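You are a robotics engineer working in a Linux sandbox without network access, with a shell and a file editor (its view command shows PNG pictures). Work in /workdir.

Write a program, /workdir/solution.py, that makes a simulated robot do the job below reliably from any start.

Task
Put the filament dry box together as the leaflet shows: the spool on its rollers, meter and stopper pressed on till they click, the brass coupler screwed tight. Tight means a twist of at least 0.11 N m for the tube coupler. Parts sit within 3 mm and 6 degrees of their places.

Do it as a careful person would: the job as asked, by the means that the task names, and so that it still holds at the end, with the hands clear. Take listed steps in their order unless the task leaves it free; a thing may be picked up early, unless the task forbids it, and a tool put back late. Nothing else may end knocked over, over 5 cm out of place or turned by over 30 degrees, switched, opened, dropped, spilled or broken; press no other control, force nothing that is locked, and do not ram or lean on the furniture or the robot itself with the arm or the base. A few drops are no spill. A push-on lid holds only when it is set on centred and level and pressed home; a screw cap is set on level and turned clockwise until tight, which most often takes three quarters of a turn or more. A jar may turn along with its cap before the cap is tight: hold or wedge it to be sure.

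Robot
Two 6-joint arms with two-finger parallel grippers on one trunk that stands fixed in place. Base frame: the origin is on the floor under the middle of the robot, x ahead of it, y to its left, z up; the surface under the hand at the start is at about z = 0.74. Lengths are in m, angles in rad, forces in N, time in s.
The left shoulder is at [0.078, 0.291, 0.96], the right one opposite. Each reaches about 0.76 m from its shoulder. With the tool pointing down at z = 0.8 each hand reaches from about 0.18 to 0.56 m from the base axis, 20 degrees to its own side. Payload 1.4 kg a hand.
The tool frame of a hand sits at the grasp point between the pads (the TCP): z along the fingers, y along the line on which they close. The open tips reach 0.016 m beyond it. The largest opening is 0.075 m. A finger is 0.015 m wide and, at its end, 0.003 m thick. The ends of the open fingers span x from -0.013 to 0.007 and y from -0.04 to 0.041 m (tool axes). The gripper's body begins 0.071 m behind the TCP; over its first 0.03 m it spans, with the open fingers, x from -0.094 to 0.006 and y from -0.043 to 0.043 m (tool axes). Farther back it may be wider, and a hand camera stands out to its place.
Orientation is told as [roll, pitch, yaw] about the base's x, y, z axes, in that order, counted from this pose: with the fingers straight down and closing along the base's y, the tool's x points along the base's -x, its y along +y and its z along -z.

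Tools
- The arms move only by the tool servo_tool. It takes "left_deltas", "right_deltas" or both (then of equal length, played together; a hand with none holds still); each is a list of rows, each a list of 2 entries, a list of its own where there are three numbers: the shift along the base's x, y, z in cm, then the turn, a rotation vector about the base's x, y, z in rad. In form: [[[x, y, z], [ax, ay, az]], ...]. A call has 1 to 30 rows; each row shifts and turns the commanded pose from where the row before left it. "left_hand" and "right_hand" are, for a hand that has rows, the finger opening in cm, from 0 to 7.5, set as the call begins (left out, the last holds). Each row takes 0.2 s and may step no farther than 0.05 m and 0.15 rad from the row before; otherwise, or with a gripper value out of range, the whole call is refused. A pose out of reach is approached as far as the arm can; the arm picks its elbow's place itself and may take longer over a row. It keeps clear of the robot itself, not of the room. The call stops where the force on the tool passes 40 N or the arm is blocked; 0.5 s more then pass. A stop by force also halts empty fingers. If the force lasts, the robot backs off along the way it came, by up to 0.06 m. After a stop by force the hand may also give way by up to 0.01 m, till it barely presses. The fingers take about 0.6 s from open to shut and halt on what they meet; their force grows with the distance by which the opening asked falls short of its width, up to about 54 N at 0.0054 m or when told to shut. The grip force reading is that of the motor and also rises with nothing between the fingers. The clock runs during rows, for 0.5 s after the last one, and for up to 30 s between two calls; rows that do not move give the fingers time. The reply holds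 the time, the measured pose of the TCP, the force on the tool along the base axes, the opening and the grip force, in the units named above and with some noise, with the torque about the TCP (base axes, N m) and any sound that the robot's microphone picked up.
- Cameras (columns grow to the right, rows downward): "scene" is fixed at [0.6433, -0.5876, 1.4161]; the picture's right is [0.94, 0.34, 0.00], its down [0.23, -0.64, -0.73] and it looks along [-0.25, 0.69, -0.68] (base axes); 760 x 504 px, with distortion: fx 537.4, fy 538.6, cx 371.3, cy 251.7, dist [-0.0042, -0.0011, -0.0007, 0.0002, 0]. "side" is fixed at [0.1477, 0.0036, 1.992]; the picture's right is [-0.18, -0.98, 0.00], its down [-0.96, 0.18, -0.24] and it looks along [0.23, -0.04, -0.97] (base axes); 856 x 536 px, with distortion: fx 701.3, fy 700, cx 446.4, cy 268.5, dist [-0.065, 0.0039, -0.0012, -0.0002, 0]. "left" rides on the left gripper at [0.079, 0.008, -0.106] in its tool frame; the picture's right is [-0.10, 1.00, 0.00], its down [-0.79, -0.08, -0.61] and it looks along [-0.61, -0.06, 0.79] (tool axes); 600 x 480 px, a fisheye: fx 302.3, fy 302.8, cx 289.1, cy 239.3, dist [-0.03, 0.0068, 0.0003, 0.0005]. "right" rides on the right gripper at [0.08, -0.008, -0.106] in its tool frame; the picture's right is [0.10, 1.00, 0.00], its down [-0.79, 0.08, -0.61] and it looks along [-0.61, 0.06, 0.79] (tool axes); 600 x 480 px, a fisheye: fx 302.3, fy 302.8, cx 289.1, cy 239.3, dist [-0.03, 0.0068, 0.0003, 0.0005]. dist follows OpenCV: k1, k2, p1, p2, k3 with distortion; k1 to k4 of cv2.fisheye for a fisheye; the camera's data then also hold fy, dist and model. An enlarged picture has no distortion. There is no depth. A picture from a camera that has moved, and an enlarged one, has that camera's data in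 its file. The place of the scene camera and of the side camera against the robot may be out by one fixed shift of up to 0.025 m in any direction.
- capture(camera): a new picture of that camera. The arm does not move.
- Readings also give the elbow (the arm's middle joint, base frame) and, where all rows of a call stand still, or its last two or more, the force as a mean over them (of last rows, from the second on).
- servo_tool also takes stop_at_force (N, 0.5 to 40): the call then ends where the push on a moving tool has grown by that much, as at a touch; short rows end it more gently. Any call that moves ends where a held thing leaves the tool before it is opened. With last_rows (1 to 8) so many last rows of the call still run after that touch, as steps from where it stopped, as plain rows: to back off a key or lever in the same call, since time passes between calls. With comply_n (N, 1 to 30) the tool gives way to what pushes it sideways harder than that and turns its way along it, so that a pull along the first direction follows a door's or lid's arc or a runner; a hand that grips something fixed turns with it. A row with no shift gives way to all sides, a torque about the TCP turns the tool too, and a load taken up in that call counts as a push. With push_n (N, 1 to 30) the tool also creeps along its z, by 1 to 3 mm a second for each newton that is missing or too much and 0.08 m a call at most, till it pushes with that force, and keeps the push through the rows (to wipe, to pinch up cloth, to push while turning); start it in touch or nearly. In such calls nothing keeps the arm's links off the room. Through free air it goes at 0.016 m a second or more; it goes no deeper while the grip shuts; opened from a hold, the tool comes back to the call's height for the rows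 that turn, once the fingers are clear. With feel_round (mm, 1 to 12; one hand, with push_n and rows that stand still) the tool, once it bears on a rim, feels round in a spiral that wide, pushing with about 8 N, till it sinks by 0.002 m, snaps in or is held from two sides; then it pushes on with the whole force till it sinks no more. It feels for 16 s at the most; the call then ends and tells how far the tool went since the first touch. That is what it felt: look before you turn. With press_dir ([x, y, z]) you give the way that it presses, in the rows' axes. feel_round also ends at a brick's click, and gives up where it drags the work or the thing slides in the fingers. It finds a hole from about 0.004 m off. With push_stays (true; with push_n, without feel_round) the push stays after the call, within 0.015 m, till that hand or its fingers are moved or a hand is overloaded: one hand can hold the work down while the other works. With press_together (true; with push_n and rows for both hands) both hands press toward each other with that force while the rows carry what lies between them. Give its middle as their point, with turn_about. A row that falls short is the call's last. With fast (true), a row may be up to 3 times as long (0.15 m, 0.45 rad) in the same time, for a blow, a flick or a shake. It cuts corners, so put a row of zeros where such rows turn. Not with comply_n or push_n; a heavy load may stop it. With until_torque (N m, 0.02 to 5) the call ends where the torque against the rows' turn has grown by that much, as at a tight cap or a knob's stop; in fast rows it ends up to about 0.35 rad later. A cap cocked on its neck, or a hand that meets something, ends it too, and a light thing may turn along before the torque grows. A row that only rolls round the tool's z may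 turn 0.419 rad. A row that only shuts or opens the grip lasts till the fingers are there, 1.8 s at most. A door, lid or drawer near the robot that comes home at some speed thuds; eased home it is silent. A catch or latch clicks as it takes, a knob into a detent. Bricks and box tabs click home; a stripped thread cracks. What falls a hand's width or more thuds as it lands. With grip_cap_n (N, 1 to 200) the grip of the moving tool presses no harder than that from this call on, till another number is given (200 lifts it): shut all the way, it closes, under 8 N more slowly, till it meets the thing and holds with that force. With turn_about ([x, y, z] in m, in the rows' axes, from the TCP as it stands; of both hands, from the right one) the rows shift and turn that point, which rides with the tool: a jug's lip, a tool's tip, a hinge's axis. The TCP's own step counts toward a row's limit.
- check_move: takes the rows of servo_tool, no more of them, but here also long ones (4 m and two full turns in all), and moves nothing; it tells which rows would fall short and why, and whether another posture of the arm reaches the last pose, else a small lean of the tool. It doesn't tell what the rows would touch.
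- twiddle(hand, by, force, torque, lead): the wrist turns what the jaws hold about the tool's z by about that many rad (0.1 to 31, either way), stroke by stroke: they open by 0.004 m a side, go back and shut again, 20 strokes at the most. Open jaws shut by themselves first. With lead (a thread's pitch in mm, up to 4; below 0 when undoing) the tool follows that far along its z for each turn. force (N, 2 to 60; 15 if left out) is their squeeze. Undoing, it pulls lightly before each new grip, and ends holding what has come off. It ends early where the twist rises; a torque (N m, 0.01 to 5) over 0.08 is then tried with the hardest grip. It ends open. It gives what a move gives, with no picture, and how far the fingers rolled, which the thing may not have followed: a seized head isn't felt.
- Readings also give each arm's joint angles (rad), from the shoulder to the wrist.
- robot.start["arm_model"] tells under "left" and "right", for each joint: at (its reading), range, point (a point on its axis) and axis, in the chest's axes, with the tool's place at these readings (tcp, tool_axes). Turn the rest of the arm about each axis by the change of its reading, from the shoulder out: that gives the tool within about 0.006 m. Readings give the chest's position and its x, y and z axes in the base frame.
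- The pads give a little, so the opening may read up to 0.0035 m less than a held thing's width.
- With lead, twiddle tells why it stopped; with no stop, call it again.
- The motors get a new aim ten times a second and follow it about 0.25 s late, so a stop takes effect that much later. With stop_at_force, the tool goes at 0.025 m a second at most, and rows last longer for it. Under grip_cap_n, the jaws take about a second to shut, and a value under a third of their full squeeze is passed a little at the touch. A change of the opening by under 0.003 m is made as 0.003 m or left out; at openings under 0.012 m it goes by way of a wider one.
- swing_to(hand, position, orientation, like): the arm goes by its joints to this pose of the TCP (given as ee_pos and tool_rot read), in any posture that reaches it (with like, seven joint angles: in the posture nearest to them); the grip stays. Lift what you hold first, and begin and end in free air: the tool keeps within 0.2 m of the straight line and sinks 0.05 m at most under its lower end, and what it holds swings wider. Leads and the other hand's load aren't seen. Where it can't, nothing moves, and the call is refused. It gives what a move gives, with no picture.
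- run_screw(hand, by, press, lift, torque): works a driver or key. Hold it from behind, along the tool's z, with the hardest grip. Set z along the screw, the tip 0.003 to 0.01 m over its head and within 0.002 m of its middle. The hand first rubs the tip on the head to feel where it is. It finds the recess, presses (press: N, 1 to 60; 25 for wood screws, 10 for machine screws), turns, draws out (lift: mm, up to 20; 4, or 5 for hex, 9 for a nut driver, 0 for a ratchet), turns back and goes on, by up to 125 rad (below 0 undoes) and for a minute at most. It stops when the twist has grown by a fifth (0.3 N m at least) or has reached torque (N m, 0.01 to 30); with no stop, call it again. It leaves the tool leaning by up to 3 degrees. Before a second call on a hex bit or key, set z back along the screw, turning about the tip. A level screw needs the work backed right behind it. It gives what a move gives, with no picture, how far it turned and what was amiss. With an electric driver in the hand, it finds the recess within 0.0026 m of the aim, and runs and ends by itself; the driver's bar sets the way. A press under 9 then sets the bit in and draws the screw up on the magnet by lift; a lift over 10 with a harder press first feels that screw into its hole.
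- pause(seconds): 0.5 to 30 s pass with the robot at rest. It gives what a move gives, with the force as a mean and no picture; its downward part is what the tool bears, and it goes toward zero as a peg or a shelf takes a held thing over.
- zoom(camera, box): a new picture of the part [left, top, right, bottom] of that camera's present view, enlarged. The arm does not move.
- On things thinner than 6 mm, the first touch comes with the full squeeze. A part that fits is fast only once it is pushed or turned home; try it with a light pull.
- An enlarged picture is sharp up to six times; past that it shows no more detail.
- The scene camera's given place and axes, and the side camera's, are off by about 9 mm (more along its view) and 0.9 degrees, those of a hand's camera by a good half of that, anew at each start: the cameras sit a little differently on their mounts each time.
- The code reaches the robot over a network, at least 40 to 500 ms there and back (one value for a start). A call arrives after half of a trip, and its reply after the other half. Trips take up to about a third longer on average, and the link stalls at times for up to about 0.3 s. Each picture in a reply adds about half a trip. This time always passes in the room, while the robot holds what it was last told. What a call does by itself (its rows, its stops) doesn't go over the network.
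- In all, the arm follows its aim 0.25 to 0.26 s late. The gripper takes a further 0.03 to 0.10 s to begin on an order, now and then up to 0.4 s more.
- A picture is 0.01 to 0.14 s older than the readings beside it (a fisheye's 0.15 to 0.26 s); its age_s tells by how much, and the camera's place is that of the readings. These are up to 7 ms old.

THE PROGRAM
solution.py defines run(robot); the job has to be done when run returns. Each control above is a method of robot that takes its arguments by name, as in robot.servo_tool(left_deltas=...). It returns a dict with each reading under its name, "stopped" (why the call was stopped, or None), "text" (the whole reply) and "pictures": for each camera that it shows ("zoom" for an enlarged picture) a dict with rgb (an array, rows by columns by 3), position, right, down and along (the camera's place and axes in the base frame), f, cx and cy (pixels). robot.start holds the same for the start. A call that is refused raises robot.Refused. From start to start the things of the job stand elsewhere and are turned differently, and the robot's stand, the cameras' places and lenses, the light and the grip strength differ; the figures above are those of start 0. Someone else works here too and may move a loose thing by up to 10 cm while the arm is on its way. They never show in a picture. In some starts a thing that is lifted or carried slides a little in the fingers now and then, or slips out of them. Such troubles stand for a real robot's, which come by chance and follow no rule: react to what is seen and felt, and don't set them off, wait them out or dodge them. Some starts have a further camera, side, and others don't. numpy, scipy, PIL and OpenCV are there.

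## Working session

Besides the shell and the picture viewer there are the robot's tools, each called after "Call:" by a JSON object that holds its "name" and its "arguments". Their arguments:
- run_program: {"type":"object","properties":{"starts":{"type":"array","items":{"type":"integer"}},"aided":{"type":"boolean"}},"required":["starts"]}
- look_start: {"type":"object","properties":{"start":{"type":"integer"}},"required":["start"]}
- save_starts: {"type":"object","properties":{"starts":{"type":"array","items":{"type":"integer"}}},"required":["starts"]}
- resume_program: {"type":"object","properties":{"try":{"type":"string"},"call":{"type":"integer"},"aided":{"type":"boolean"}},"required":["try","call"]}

Start 0 reads:
t: 0.0
left_ee_pos: [0.2983, 0.1489, 0.9716]
left_tool_rot: [-0.011, 0.005, -0.005]
left_ft_force: [0.2, -0.2, -0.2]
left_wrist_torque: [-0.02, -0.02, -0.01]
left_opening: 0.075
left_finger_force: 0.0
left_joint angles: [0.485, 0.183, 0.0, 1.66, 1.299, 1.559, 0.48]
left_elbow: [0.1198, 0.2679, 1.22]
right_ee_pos: [0.3108, -0.1169, 0.9733]
right_tool_rot: [0.014, 0.002, 0.012]
right_ft_force: [-0.3, -0.1, 0.0]
right_wrist_torque: [0.03, 0.01, -0.03]
right_opening: 0.075
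right_finger_force: 0.0
right_joint angles: [0.552, 0.283, 0.0, 1.527, 1.325, 1.559, 0.538]
right_elbow: [0.1398, -0.2509, 1.2131]
chest position: [0.0001, -0.0001, 0.9599]
chest axes: [[1.0, 0.0, 0.0], [0.0, 1.0, 0.0], [0.0, 0.0, 1.0]]
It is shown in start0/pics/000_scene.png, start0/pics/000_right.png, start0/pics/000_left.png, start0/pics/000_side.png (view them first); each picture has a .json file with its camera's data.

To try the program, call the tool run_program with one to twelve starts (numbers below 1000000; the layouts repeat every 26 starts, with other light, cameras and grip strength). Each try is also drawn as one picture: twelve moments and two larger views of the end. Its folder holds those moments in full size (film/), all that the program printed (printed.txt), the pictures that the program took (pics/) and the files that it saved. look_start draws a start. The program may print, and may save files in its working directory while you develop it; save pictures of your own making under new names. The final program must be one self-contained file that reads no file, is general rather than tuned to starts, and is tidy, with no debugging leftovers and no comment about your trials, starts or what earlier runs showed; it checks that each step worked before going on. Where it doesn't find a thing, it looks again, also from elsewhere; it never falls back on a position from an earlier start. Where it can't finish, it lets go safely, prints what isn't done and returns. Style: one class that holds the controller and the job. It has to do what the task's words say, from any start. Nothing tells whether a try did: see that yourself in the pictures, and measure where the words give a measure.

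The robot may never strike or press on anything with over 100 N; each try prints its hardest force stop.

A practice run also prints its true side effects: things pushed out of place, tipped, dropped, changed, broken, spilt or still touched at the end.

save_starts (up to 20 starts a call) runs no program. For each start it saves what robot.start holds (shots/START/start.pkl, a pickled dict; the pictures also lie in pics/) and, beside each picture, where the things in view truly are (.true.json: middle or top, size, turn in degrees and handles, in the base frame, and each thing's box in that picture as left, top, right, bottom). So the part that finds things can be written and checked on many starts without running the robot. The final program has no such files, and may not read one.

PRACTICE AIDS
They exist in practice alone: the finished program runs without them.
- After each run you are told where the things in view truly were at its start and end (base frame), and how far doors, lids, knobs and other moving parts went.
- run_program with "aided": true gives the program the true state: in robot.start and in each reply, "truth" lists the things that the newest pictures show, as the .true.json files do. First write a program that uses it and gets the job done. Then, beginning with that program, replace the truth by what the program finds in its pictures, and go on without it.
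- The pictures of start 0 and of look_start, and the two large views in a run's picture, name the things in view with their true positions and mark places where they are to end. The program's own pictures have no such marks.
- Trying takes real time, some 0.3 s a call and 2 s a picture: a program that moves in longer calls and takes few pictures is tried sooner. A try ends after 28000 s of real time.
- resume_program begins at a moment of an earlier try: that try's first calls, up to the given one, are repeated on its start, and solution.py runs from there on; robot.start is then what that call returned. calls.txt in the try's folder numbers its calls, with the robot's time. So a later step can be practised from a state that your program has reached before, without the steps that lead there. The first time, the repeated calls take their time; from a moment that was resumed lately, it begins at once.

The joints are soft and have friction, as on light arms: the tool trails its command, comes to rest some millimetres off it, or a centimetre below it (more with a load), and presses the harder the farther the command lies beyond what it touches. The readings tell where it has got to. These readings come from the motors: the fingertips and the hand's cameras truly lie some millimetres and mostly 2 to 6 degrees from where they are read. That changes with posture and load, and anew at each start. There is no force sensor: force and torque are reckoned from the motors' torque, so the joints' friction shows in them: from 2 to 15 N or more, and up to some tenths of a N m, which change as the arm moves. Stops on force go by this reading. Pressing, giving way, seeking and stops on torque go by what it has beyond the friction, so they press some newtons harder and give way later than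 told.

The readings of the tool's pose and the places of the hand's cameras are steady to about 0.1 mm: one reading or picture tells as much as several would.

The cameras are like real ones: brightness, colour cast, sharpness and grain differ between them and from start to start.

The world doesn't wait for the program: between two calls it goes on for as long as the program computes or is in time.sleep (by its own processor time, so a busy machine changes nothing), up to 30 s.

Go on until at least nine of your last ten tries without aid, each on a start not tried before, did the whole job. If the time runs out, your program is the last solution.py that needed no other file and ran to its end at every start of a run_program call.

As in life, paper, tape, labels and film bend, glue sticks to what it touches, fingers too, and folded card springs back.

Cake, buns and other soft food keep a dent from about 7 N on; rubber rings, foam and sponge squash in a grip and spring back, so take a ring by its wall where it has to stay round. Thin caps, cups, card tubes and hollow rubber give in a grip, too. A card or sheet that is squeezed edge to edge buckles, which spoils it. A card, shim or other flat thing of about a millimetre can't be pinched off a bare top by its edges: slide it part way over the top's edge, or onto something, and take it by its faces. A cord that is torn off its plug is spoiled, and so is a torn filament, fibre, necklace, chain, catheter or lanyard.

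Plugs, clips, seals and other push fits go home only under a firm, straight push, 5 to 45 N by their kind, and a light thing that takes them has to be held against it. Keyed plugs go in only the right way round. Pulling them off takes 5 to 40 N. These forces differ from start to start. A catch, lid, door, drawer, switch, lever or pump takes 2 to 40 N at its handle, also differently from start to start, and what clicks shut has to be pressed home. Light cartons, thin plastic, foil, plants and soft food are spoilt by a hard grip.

```bash
cd /workdir; ls -laR . | head -60; nproc; free -g; python3 -c "import cv2, scipy, numpy; print(cv2.__version__, scipy.__version__, numpy.__version__)"
```

```text
.:
total 16
drwxr-xr-x  4 agent agent 4096 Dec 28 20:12 .
drwxr-xr-x 22 root  root  4096 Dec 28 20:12 ..
drwxr-xr-x  2 agent agent 4096 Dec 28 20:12 pics
drwxr-xr-x  3 agent agent 4096 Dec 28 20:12 start0

./pics:
total 8
drwxr-xr-x 2 agent agent 4096 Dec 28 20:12 .
drwxr-xr-x 4 agent agent 4096 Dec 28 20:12 ..

./start0:
total 12
drwxr-xr-x 3 agent agent 4096 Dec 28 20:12 .
drwxr-xr-x 4 agent agent 4096 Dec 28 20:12 ..
drwxr-xr-x 2 agent agent 4096 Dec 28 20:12 pics

./start0/pics:
total 2048
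drwxr-xr-x 2 agent agent   4096 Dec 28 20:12 .
drwxr-xr-x 3 agent agent   4096 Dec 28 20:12 ..
-rw-r--r-- 1 agent agent    274 Jan  1  1970 000_left.json
-rw-r--r-- 1 agent agent 429369 Jan  1  1970 000_left.png
-rw-r--r-- 1 agent agent    272 Jan  1  1970 000_right.json
-rw-r--r-- 1 agent agent 378592 Jan  1  1970 000_right.png
-rw-r--r-- 1 agent agent    278 Jan  1  1970 000_scene.json
-rw-r--r-- 1 agent agent 593301 Jan  1  1970 000_scene.png
-rw-r--r-- 1 agent agent    276 Jan  1  1970 000_side.json
-rw-r--r-- 1 agent agent 666173 Jan  1  1970 000_side.png
2
               total        used        free      shared  buff/cache   available
Mem:               3           0           3           0           0           3
Swap:              0           0           0
4.12.0 1.16.1 2.3.5
```

View /workdir/start0/pics/000_scene.png

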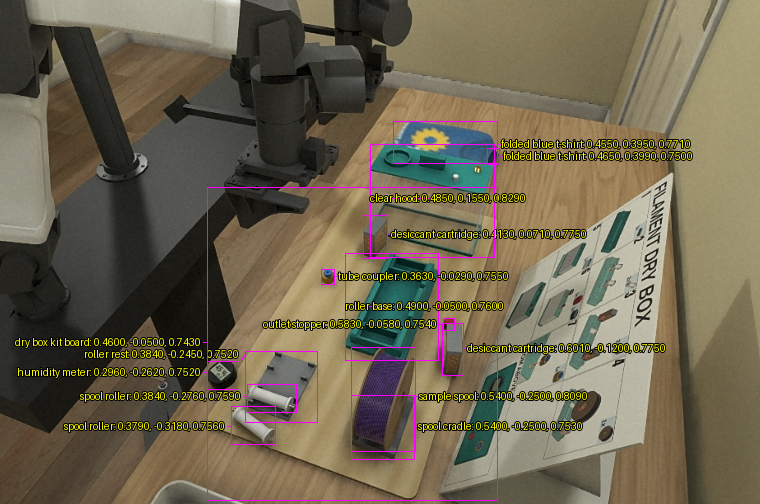

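View /workdir/start0/pics/000_side.png

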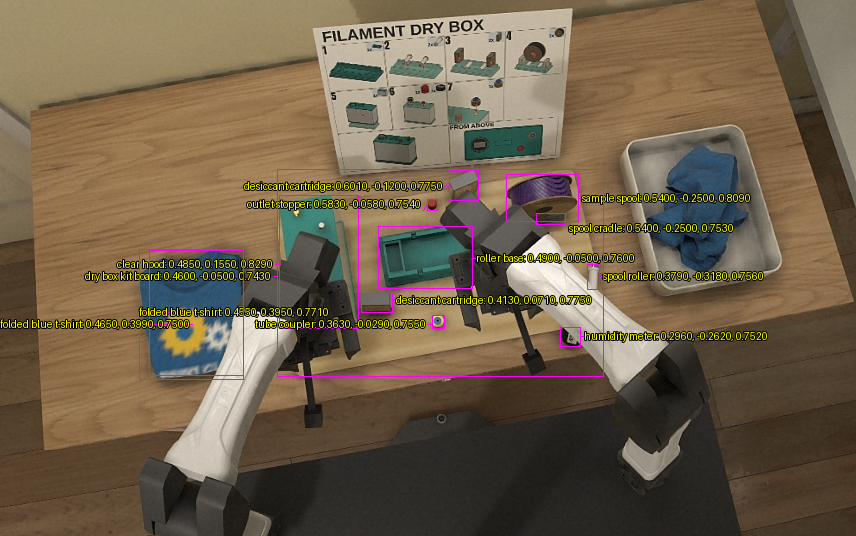

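View /workdir/start0/pics/000_left.png

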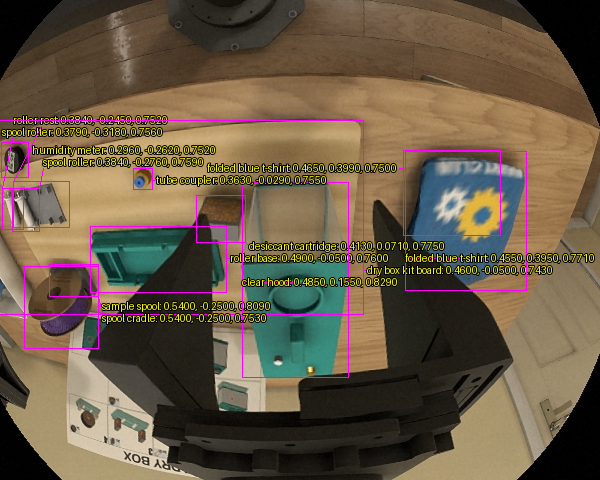

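View /workdir/start0/pics/000_right.png

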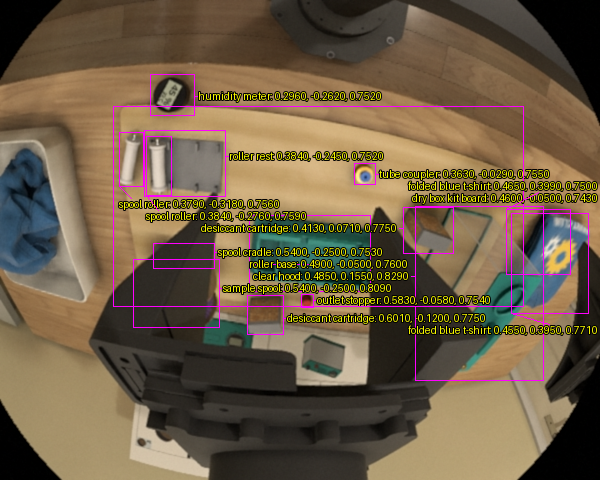

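Call:
{"name": "save_starts", "arguments": {"starts": [0,1,2,3,4,5,6,7,8,9,10,11,12,13,14,15,16,17,18,19]}}

```text
shots/0: start.pkl, pics/000_scene.true.json, pics/000_right.true.json, pics/000_left.true.json, pics/000_side.true.json
shots/1: start.pkl, pics/000_scene.true.json, pics/000_right.true.json, pics/000_left.true.json, pics/000_side.true.json
shots/2: start.pkl, pics/000_scene.true.json, pics/000_right.true.json, pics/000_left.true.json, pics/000_side.true.json
shots/3: start.pkl, pics/000_scene.true.json, pics/000_right.true.json, pics/000_left.true.json, pics/000_side.true.json
shots/4: start.pkl, pics/000_scene.true.json, pics/000_right.true.json, pics/000_left.true.json, pics/000_side.true.json
shots/5: start.pkl, pics/000_scene.true.json, pics/000_right.true.json, pics/000_left.true.json, pics/000_side.true.json
shots/6: start.pkl, pics/000_scene.true.json, pics/000_right.true.json, pics/000_left.true.json, pics/000_side.true.json
shots/7: start.pkl, pics/000_scene.true.json, pics/000_right.true.json, pics/000_left.true.json, pics/000_side.true.json
shots/8: start.pkl, pics/000_scene.true.json, pics/000_right.true.json, pics/000_left.true.json, pics/000_side.true.json
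shots/9: start.pkl, pics/000_scene.true.json, pics/000_right.true.json, pics/000_left.true.json, pics/000_side.true.json
shots/10: start.pkl, pics/000_scene.true.json, pics/000_right.true.json, pics/000_left.true.json, pics/000_side.true.json
shots/11: start.pkl, pics/000_scene.true.json, pics/000_right.true.json, pics/000_left.true.json, pics/000_side.true.json
shots/12: start.pkl, pics/000_scene.true.json, pics/000_right.true.json, pics/000_left.true.json, pics/000_side.true.json
shots/13: start.pkl, pics/000_scene.true.json, pics/000_right.true.json, pics/000_left.true.json, pics/000_side.true.json
shots/14: start.pkl, pics/000_scene.true.json, pics/000_right.true.json, pics/000_left.true.json, pics/000_side.true.json
shots/15: start.pkl, pics/000_scene.true.json, pics/000_right.true.json, pics/000_left.true.json, pics/000_side.true.json
shots/16: start.pkl, pics/000_scene.true.json, pics/000_right.true.json, pics/000_left.true.json, pics/000_side.true.json
shots/17: start.pkl, pics/000_scene.true.json, pics/000_right.true.json, pics/000_left.true.json, pics/000_side.true.json
shots/18: start.pkl, pics/000_scene.true.json, pics/000_right.true.json, pics/000_left.true.json, pics/000_side.true.json
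shots/19: start.pkl, pics/000_scene.true.json, pics/000_right.true.json, pics/000_left.true.json, pics/000_side.true.json
```

Call:
{"name": "save_starts", "arguments": {"starts": [20,21,22,23,24,25]}}

```text
shots/20: start.pkl, pics/000_scene.true.json, pics/000_right.true.json, pics/000_left.true.json, pics/000_side.true.json
shots/21: start.pkl, pics/000_scene.true.json, pics/000_right.true.json, pics/000_left.true.json, pics/000_side.true.json
shots/22: start.pkl, pics/000_scene.true.json, pics/000_right.true.json, pics/000_left.true.json, pics/000_side.true.json
shots/23: start.pkl, pics/000_scene.true.json, pics/000_right.true.json, pics/000_left.true.json, pics/000_side.true.json
shots/24: start.pkl, pics/000_scene.true.json, pics/000_right.true.json, pics/000_left.true.json, pics/000_side.true.json
shots/25: start.pkl, pics/000_scene.true.json, pics/000_right.true.json, pics/000_left.true.json, pics/000_side.true.json
```

```bash
cd /workdir; cat start0/pics/*.json; echo; ls shots shots/0 shots/0/pics; cat shots/0/pics/*scene.true.json
```

```text
{"position": [0.2189, 0.1572, 1.0781], "right": [0.1029, 0.9946, -0.0099], "down": [0.7894, -0.0756, 0.6092], "along": [0.6052, -0.0704, -0.7929], "f": 302.3, "cx": 289.1, "cy": 239.3, "fy": 302.8, "dist": [-0.03, 0.0068, 0.0003, 0.0005], "model": "fisheye", "age_s": 0.197}{"position": [0.2322, -0.1278, 1.0796], "right": [-0.1102, 0.9938, 0.0145], "down": [0.7858, 0.0782, 0.6135], "along": [0.6085, 0.079, -0.7896], "f": 302.3, "cx": 289.1, "cy": 239.3, "fy": 302.8, "dist": [-0.03, 0.0068, 0.0003, 0.0005], "model": "fisheye", "age_s": 0.166}{"position": [0.6433, -0.5876, 1.4161], "right": [0.9398, 0.3417, 0.0], "down": [0.2332, -0.6415, -0.7308], "along": [-0.2497, 0.6868, -0.6826], "f": 537.4, "cx": 371.3, "cy": 251.7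, "fy": 538.6, "dist": [-0.0042, -0.0011, -0.0007, 0.0002, 0], "model": "radial", "age_s": 0.065}{"position": [0.1477, 0.0036, 1.992], "right": [-0.1824, -0.9832, 0.0], "down": [-0.9555, 0.1773, -0.2359], "along": [0.2319, -0.043, -0.9718], "f": 701.3, "cx": 446.4, "cy": 268.5, "fy": 700.0, "dist": [-0.065, 0.0039, -0.0012, -0.0002, 0], "model": "radial", "age_s": 0.082}
shots:
0
1
10
11
12
13
14
15
16
17
18
19
2
20
21
22
23
24
25
3
4
5
6
7
8
9

shots/0:
pics
start.pkl

shots/0/pics:
000_left.json
000_left.png
000_left.true.json
000_right.json
000_right.png
000_right.true.json
000_scene.json
000_scene.png
000_scene.true.json
000_side.json
000_side.png
000_side.true.json
{"time_s": 0.0, "things": [{"name": "roller base", "centre": [0.49, -0.05, 0.76], "size": [0.204, 0.096, 0.029], "yaw": -90.0, "tilt": 0, "foot_top_z": [0.746, 0.775], "box": [345, 253, 438, 360]}, {"name": "spool roller", "centre": [0.379, -0.318, 0.756], "size": [0.021, 0.073, 0.021], "yaw": -105.0, "tilt": 0, "foot_top_z": [0.746, 0.767], "box": [231, 406, 275, 444]}, {"name": "desiccant cartridge", "centre": [0.601, -0.12, 0.775], "size": [0.022, 0.05, 0.058], "yaw": -166.0, "tilt": 0, "foot_top_z": [0.746, 0.804], "box": [442, 323, 463, 375]}, {"name": "spool roller", "centre": [0.384, -0.276, 0.759], "size": [0.021, 0.073, 0.021], "yaw": -90.0, "tilt": 4, "foot_top_z": [0.748, 0.771], "box": [247, 384, 296, 412]}, {"name": "desiccant cartridge", "centre": [0.413, 0.071, 0.775], "size": [0.022, 0.05, 0.058], "yaw": -9.0, "tilt": 0, "foot_top_z": [0.746, 0.804], "box": [363, 215, 387, 258]}, {"name": "sample spool", "centre": [0.54, -0.25, 0.809], "size": [0.12, 0.044, 0.12], "yaw": -90.0, "tilt": 0, "foot_top_z": [0.749, 0.87], "box": [351, 347, 415, 451]}, {"name": "clear hood", "centre": [0.485, 0.155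, 0.829], "size": [0.198, 0.088, 0.167], "yaw": 0.0, "tilt": 0, "foot_top_z": [0.746, 0.913], "box": [370, 144, 494, 257]}, {"name": "humidity meter", "centre": [0.296, -0.262, 0.752], "size": [0.041, 0.041, 0.016], "yaw": -25.0, "tilt": 11, "foot_top_z": [0.739, 0.764], "box": [207, 361, 237, 389]}, {"name": "outlet stopper", "centre": [0.583, -0.058, 0.754], "size": [0.017, 0.017, 0.016], "yaw": 7.0, "tilt": 0, "foot_top_z": [0.746, 0.761], "box": [443, 318, 454, 330]}, {"name": "tube coupler", "centre": [0.363, -0.029, 0.755], "size": [0.022, 0.022, 0.018], "yaw": -176.0, "tilt": 0, "foot_top_z": [0.746, 0.764], "box": [321, 269, 334, 284]}, {"name": "roller rest", "centre": [0.384, -0.245, 0.752], "size": [0.096, 0.068, 0.012], "yaw": -90.0, "tilt": 0, "foot_top_z": [0.746, 0.758], "box": [245, 351, 317, 422]}, {"name": "dry box kit board", "centre": [0.46, -0.05, 0.743], "size": [0.57, 0.3, 0.006], "yaw": -90.0, "tilt": 0, "foot_top_z": [0.74, 0.746], "box": [207, 187, 497, 500]}, {"name": "spool cradle", "centre": [0.54, -0.25, 0.753], "size": [0.088, 0.06, 0.015], "yaw": -90.0, "tilt": 0, "foot_top_z": [0.746, 0.761], "box": [351, 395, 414, 459]}, {"name": "folded blue t-shirt", "centre": [0.455, 0.395, 0.771], "size": [0.189, 0.229, 0.021], "yaw": -89.0, "tilt": 0, "foot_top_z": [0.761, 0.782], "box": [393, 121, 497, 163]}, {"name": "folded blue t-shirt", "centre": [0.465, 0.399, 0.75], "size": [0.189, 0.229, 0.021], "yaw": -91.0, "tilt": 0, "foot_top_z": [0.738, 0.762], "box": [487, 148, 499, 164]}]}
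```

```bash
cd /workdir; cat > /tmp/a.py <<'E'
import pickle, json, glob
s=pickle.load(open('shots/0/start.pkl','rb'))
for k,v in s.items():
    if k=='pictures':
        for c,p in v.items(): print(c,{a:(b if a!='rgb' else b.shape) for a,b in p.items()})
    else: print(k,':',v)
for i in range(26):
    s=pickle.load(open(f'shots/{i}/start.pkl','rb'))
    print(i, {c:(p['rgb'].shape[:2], p['position'], p['f']) for c,p in s['pictures'].items() if c in('scene','side')})
E
python3 /tmp/a.py
```

```text
stopped : None
text : t: 0.0
left_ee_pos: [0.2983, 0.1489, 0.9716]
left_tool_rot: [-0.011, 0.005, -0.005]
left_ft_force: [0.2, -0.2, -0.2]
left_wrist_torque: [-0.02, -0.02, -0.01]
left_opening: 0.075
left_finger_force: 0.0
left_joint angles: [0.485, 0.183, 0.0, 1.66, 1.299, 1.559, 0.48]
left_elbow: [0.1198, 0.2679, 1.22]
right_ee_pos: [0.3108, -0.1169, 0.9733]
right_tool_rot: [0.014, 0.002, 0.012]
right_ft_force: [-0.3, -0.1, 0.0]
right_wrist_torque: [0.03, 0.01, -0.03]
right_opening: 0.075
right_finger_force: 0.0
right_joint angles: [0.552, 0.283, 0.0, 1.527, 1.325, 1.559, 0.538]
right_elbow: [0.1398, -0.2509, 1.2131]
chest position: [0.0001, -0.0001, 0.9599]
chest axes: [[1.0, 0.0, 0.0], [0.0, 1.0, 0.0], [0.0, 0.0, 1.0]]
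t : 0.0
left_ee_pos : [0.2983, 0.1489, 0.9716]
left_tool_rot : [-0.011, 0.005, -0.005]
left_ft_force : [0.2, -0.2, -0.2]
left_wrist_torque : [-0.02, -0.02, -0.01]
left_opening : 0.075
left_finger_force : 0.0
left_joint angles : [0.485, 0.183, 0.0, 1.66, 1.299, 1.559, 0.48]
left_elbow : [0.1198, 0.2679, 1.22]
right_ee_pos : [0.3108, -0.1169, 0.9733]
right_tool_rot : [0.014, 0.002, 0.012]
right_ft_force : [-0.3, -0.1, 0.0]
right_wrist_torque : [0.03, 0.01, -0.03]
right_opening : 0.075
right_finger_force : 0.0
right_joint angles : [0.552, 0.283, 0.0, 1.527, 1.325, 1.559, 0.538]
right_elbow : [0.1398, -0.2509, 1.2131]
chest position : [0.0001, -0.0001, 0.9599]
chest axes : [[1.0, 0.0, 0.0], [0.0, 1.0, 0.0], [0.0, 0.0, 1.0]]
scene {'position': array([ 0.6433, -0.5876,  1.4161]), 'right': array([0.9398, 0.3417, 0.    ]), 'down': array([ 0.2332, -0.6415, -0.7308]), 'along': array([-0.2497,  0.6868, -0.6826]), 'f': 537.4, 'cx': 371.3, 'cy': 251.7, 'fy': 538.6, 'dist': array([-0.0042, -0.0011, -0.0007,  0.0002,  0.    ]), 'model': 'radial', 'age_s': 0.065, 'rgb': (504, 760, 3)}
right {'position': array([ 0.2322, -0.1278,  1.0796]), 'right': array([-0.1102,  0.9938,  0.0145]), 'down': array([0.7858, 0.0782, 0.6135]), 'along': array([ 0.6085,  0.079 , -0.7896]), 'f': 302.3, 'cx': 289.1, 'cy': 239.3, 'fy': 302.8, 'dist': array([-0.03  ,  0.0068,  0.0003,  0.0005]), 'model': 'fisheye', 'age_s': 0.166, 'rgb': (480, 600, 3)}
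left {'position': array([0.2189, 0.1572, 1.0781]), 'right': array([ 0.1029,  0.9946, -0.0099]), 'down': array([ 0.7894, -0.0756,  0.6092]), 'along': array([ 0.6052, -0.0704, -0.7929]), 'f': 302.3, 'cx': 289.1, 'cy': 239.3, 'fy': 302.8, 'dist': array([-0.03  ,  0.0068,  0.0003,  0.0005]), 'model': 'fisheye', 'age_s': 0.197, 'rgb': (480, 600, 3)}
side {'position': array([0.1477, 0.0036, 1.992 ]), 'right': array([-0.1824, -0.9832,  0.    ]), 'down': array([-0.9555,  0.1773, -0.2359]), 'along': array([ 0.2319, -0.043 , -0.9718]), 'f': 701.3, 'cx': 446.4, 'cy': 268.5, 'fy': 700.0, 'dist': array([-0.065 ,  0.0039, -0.0012, -0.0002,  0.    ]), 'model': 'radial', 'age_s': 0.082, 'rgb': (536, 856, 3)}
arm_model : {'left': {'at': [0.4859, 0.18343, 0.0, 1.65928, 1.29905, 1.55823, 0.48049], 'range': [[-2.58309, 3.01942], [-1.53589, 2.05949], [0.0, 0.0], [0.03491, 3.05433], [-1.53589, 1.53589], [0.03491, 3.10669], [-2.05949, 2.05949]], 'point': [[0.06, 0.3, -0.0409], [0.0777, 0.2906, 0.0], [0.0777, 0.2906, 0.0], [0.1203, 0.2681, 0.2596], [0.3432, 0.1504, 0.2516], [0.3781, 0.132, 0.1776], [0.343, 0.15, 0.1423]], 'axis': [[0.0, 0.0, -1.0], [0.467, 0.8842, 0.0], [0.0, 0.0, 0.0], [0.467, 0.8842, 0.0], [0.467, 0.8842, 0.0], [0.8842, -0.467, -0.0001], [0.0059, 0.011, 0.9999]], 'slides': [False, False, False, False, False, False, False], 'tcp': [0.2982, 0.1488, 0.0115], 'tool_axes': [[-1.0, 0.0054, 0.0059], [0.0054, 0.9999, -0.0111], [-0.0059, -0.011, -0.9999]]}, 'right': {'at': [0.55117, 0.28309, 0.0, 1.52769, 1.32523, 1.55875, 0.53826], 'range': [[-2.58309, 3.01942], [-1.53589, 2.05949], [0.0, 0.0], [0.03491, 3.05433], [-1.53589, 1.53589], [0.03491, 3.10669], [-2.05949, 2.05949]], 'point': [[0.06, -0.3, -0.0409], [0.077, -0.2895, 0.0], [0.077, -0.2895, 0.0], [0.1398, -0.2509, 0.2535], [0.3547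, -0.1188, 0.2536], [0.3887, -0.0979, 0.1798], [0.355, -0.1181, 0.1443]], 'axis': [[0.0, 0.0, 1.0], [-0.5237, 0.8519, 0.0], [0.0, 0.0, 0.0], [-0.5237, 0.8519, 0.0], [-0.5237, 0.8519, 0.0], [-0.8519, -0.5237, -0.0057], [-0.0014, 0.0133, -0.9999]], 'slides': [False, False, False, False, False, False, False], 'tcp': [0.3108, -0.117, 0.0133], 'tool_axes': [[-0.9999, -0.0129, 0.0013], [-0.0129, 0.9998, 0.0133], [-0.0014, 0.0133, -0.9999]]}}
0 {'scene': ((504, 760), array([ 0.6433, -0.5876,  1.4161]), 537.4), 'side': ((536, 856), array([0.1477, 0.0036, 1.992 ]), 701.3)}
1 {'scene': ((504, 760), array([ 0.7644, -0.6936,  1.7918]), 681.2), 'side': ((536, 856), array([-0.0191,  0.0847,  2.0289]), 701.3)}
2 {'scene': ((504, 760), array([ 0.5628, -0.7294,  1.3898]), 595.7), 'side': ((536, 856), array([ 0.261 , -0.1624,  1.7539]), 674.6)}
3 {'scene': ((504, 760), array([ 0.6631, -0.72  ,  1.8593]), 681.2), 'side': ((536, 856), array([ 0.2319, -0.1363,  1.7382]), 569.4)}
4 {'scene': ((504, 760), array([0.6657, 0.5192, 1.472 ]), 681.2), 'side': ((536, 856), array([ 0.2319, -0.1744,  1.6947]), 658.0)}
5 {'scene': ((504, 760), array([ 0.2493, -0.6872,  1.3179]), 564.2), 'side': ((536, 856), array([ 0.556 , -0.385 ,  1.9867]), 701.3)}
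6 {'scene': ((504, 760), array([0.75  , 0.4318, 1.8921]), 681.2), 'side': ((536, 856), array([ 0.0613, -0.0948,  1.7478]), 686.7)}
7 {'scene': ((504, 760), array([ 0.5311, -0.6826,  1.5892]), 573.5), 'side': ((536, 856), array([ 0.0836, -0.2896,  1.7676]), 701.3)}
8 {'scene': ((504, 760), array([ 0.1416, -0.7695,  1.4022]), 681.2), 'side': ((536, 856), array([0.2908, 0.6017, 1.4024]), 634.5)}
9 {'scene': ((504, 760), array([-0.0053, -0.8066,  1.7356]), 681.2), 'side': ((536, 856), array([ 0.6788, -0.2346,  1.7076]), 533.5)}
10 {'scene': ((504, 760), array([ 0.7446, -0.3278,  1.5771]), 526.3), 'side': ((536, 856), array([ 0.205 , -0.0722,  1.728 ]), 506.9)}
11 {'scene': ((504, 760), array([0.3209, 0.6716, 1.4367]), 635.8), 'side': ((536, 856), array([ 0.0392, -0.1048,  2.088 ]), 701.3)}
12 {'scene': ((504, 760), array([ 0.1569, -0.8124,  1.4066]), 666.0), 'side': ((536, 856), array([ 0.6387, -0.2327,  1.6739]), 574.3)}
13 {'scene': ((504, 760), array([0.7   , 0.4491, 1.5261]), 653.0), 'side': ((536, 856), array([ 0.0924, -0.1029,  1.7451]), 668.0)}
14 {'scene': ((504, 760), array([ 0.2412, -0.5688,  1.4926]), 494.3), 'side': ((536, 856), array([0.0306, 0.1239, 1.6564]), 615.3)}
15 {'scene': ((504, 760), array([ 0.1345, -0.6735,  1.3426]), 610.8), 'side': ((536, 856), array([ 0.1701, -0.1297,  1.7051]), 596.4)}
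16 {'scene': ((504, 760), array([ 0.4723, -0.9033,  1.9203]), 681.2), 'side': ((536, 856), array([0.2672, 0.5882, 1.3584]), 701.3)}
17 {'scene': ((504, 760), array([ 1.4000e-03, -7.6160e-01,  1.4039e+00]), 681.2), 'side': ((536, 856), array([ 0.223 , -0.1956,  1.7146]), 701.3)}
18 {'scene': ((504, 760), array([0.5951, 0.504 , 1.4045]), 659.8), 'side': ((536, 856), array([0.0762, 0.0258, 1.7135]), 653.5)}
19 {'scene': ((504, 760), array([0.6979, 0.2935, 1.5618]), 628.0), 'side': ((536, 856), array([-0.0103, -1.5041,  1.4926]), 701.3)}
20 {'scene': ((504, 760), array([0.6063, 0.5183, 1.422 ]), 614.8), 'side': ((536, 856), array([ 0.1236, -0.1813,  1.7524]), 647.9)}
21 {'scene': ((504, 760), array([ 0.1388, -0.7614,  1.292 ]), 590.6), 'side': ((536, 856), array([ 0.6764, -0.1341,  1.6386]), 701.3)}
22 {'scene': ((504, 760), array([ 0.2028, -0.7129,  1.5393]), 510.5), 'side': ((536, 856), array([0.0729, 0.0218, 1.698 ]), 624.8)}
23 {'scene': ((504, 760), array([ 0.1415, -0.8286,  1.2302]), 681.2), 'side': ((536, 856), array([ 0.5012, -0.3876,  2.0232]), 701.3)}
24 {'scene': ((504, 760), array([0.7463, 0.4965, 1.8043]), 681.2), 'side': ((536, 856), array([0.1884, 0.2697, 1.9599]), 701.3)}
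25 {'scene': ((504, 760), array([ 0.1073, -0.6268,  1.4604]), 594.6), 'side': ((536, 856), array([ 0.5771, -0.2294,  1.7189]), 566.4)}
```

```bash
cd /workdir; cat > solution.py <<'E'
import numpy as np
from PIL import Image
def run(robot):
    r=robot.zoom(camera="side", box=[310,5,580,175]); Image.fromarray(r["pictures"]["zoom"]["rgb"]).save("leaf.png"); print(r["text"])
    print({k:v for k,v in r["pictures"]["zoom"].items() if k!='rgb'})
    r=robot.zoom(camera="side", box=[320,35,450,115]); Image.fromarray(r["pictures"]["zoom"]["rgb"]).save("leaf1.png")
    r=robot.zoom(camera="side", box=[440,20,580,110]); Image.fromarray(r["pictures"]["zoom"]["rgb"]).save("leaf2.png")
    r=robot.zoom(camera="side", box=[325,85,465,175]); Image.fromarray(r["pictures"]["zoom"]["rgb"]).save("leaf3.png")
    r=robot.zoom(camera="side", box=[435,75,575,165]); Image.fromarray(r["pictures"]["zoom"]["rgb"]).save("leaf4.png")
    r=robot.zoom(camera="scene", box=[330,240,470,370]); Image.fromarray(r["pictures"]["zoom"]["rgb"]).save("base.png")
    r=robot.zoom(camera="scene", box=[360,130,510,265]); Image.fromarray(r["pictures"]["zoom"]["rgb"]).save("hood.png")
    r=robot.zoom(camera="scene", box=[195,340,335,455]); Image.fromarray(r["pictures"]["zoom"]["rgb"]).save("roll.png")
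    r=robot.zoom(camera="scene", box=[330,310,480,470]); Image.fromarray(r["pictures"]["zoom"]["rgb"]).save("spool.png")
    r=robot.zoom(camera="side", box=[370,215,480,300]); Image.fromarray(r["pictures"]["zoom"]["rgb"]).save("base2.png")
E
```

```text
(no output)
```

Call:
{"name": "run_program", "arguments": {"starts": [0]}}

```text
start 0: the program ran to its end; ended at 5 s after 10 calls; force stops 0; side effects: none; picture: runs/003_start0/film.png
truly, at the start (base frame, m): roller base middle [0.49, -0.05, 0.76], turned -90.0 degrees; spool roller middle [0.379, -0.318, 0.756], turned -105.0 degrees; desiccant cartridge middle [0.601, -0.12, 0.775], turned -166.0 degrees; spool roller middle [0.384, -0.276, 0.759], turned -90.0 degrees; desiccant cartridge middle [0.413, 0.071, 0.775], turned -9.0 degrees; sample spool middle [0.54, -0.25, 0.809], turned -90.0 degrees; clear hood middle [0.485, 0.155, 0.829], turned 0.0 degrees; humidity meter middle [0.296, -0.262, 0.752], turned -25.0 degrees; outlet stopper middle [0.583, -0.058, 0.754], turned 7.0 degrees; tube coupler middle [0.363, -0.029, 0.755], turned -176.0 degrees; roller rest middle [0.384, -0.245, 0.752], turned -90.0 degrees; dry box kit board middle [0.46, -0.05, 0.743], turned -90.0 degrees; spool cradle middle [0.54, -0.25, 0.753], turned -90.0 degrees; folded blue t-shirt middle [0.455, 0.395, 0.771], turned -89.0 degrees; folded blue t-shirt middle [0.465, 0.399, 0.75], turned -91.0 degrees
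truly, at the end (base frame, m): roller base middle [0.49, -0.05, 0.76], turned -90.0 degrees; spool roller middle [0.379, -0.318, 0.756], turned -105.0 degrees; desiccant cartridge middle [0.601, -0.12, 0.775], turned -166.0 degrees; spool roller middle [0.384, -0.276, 0.759], turned -90.0 degrees; desiccant cartridge middle [0.413, 0.071, 0.775], turned -9.0 degrees; sample spool middle [0.54, -0.25, 0.809], turned -90.0 degrees; clear hood middle [0.485, 0.155, 0.829], turned 0.0 degrees; humidity meter middle [0.296, -0.262, 0.752], turned -25.0 degrees; outlet stopper middle [0.583, -0.058, 0.754], turned 7.0 degrees; tube coupler middle [0.363, -0.029, 0.755], turned -176.0 degrees; roller rest middle [0.384, -0.245, 0.752], turned -90.0 degrees; dry box kit board middle [0.46, -0.05, 0.743], turned -90.0 degrees; spool cradle middle [0.54, -0.25, 0.753], turned -90.0 degrees; folded blue t-shirt middle [0.455, 0.395, 0.771], turned -89.0 degrees; folded blue t-shirt middle [0.465, 0.399, 0.75], turned -91.0 degrees
3.10 times; it has an f, cx and cy of its own
{'position': array([0.1477, 0.0036, 1.992 ]), 'right': array([-0.1824, -0.9832,  0.    ]), 'down': array([-0.9555,  0.1773, -0.2359]), 'along': array([ 0.2319, -0.043 , -0.9718]), 'f': 2174.8, 'cx': 432.2, 'cy': 827.1, 'age_s': 0.079}
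```

```bash
cd /workdir; ls -R runs; cat runs/003_start0/calls.txt
```

```text
runs:
003_start0

runs/003_start0:
base.png
base2.png
calls.txt
film
film.png
hood.png
leaf.png
leaf1.png
leaf2.png
leaf3.png
leaf4.png
pics
printed.txt
roll.png
solution.py
spool.png

runs/003_start0/film:
00_0s.png
01_0s.png
02_0s.png
03_0s.png
04_0s.png
05_0s.png
06_5s.png
07_5s.png
08_5s.png
09_5s.png
10_5s.png
11_5s.png

runs/003_start0/pics:
000_left.json
000_left.png
000_right.json
000_right.png
000_scene.json
000_scene.png
000_side.json
000_side.png
001_zoom.json
001_zoom.png
002_zoom.json
002_zoom.png
003_zoom.json
003_zoom.png
004_zoom.json
004_zoom.png
005_zoom.json
005_zoom.png
006_zoom.json
006_zoom.png
007_zoom.json
007_zoom.png
008_zoom.json
008_zoom.png
009_zoom.json
009_zoom.png
010_zoom.json
010_zoom.png
1 0.1 s zoom
2 0.6 s zoom
3 1.1 s zoom
4 1.6 s zoom
5 2.1 s zoom
6 2.6 s zoom
7 3.1 s zoom
8 3.5 s zoom
9 4.0 s zoom
10 4.4 s zoom
```

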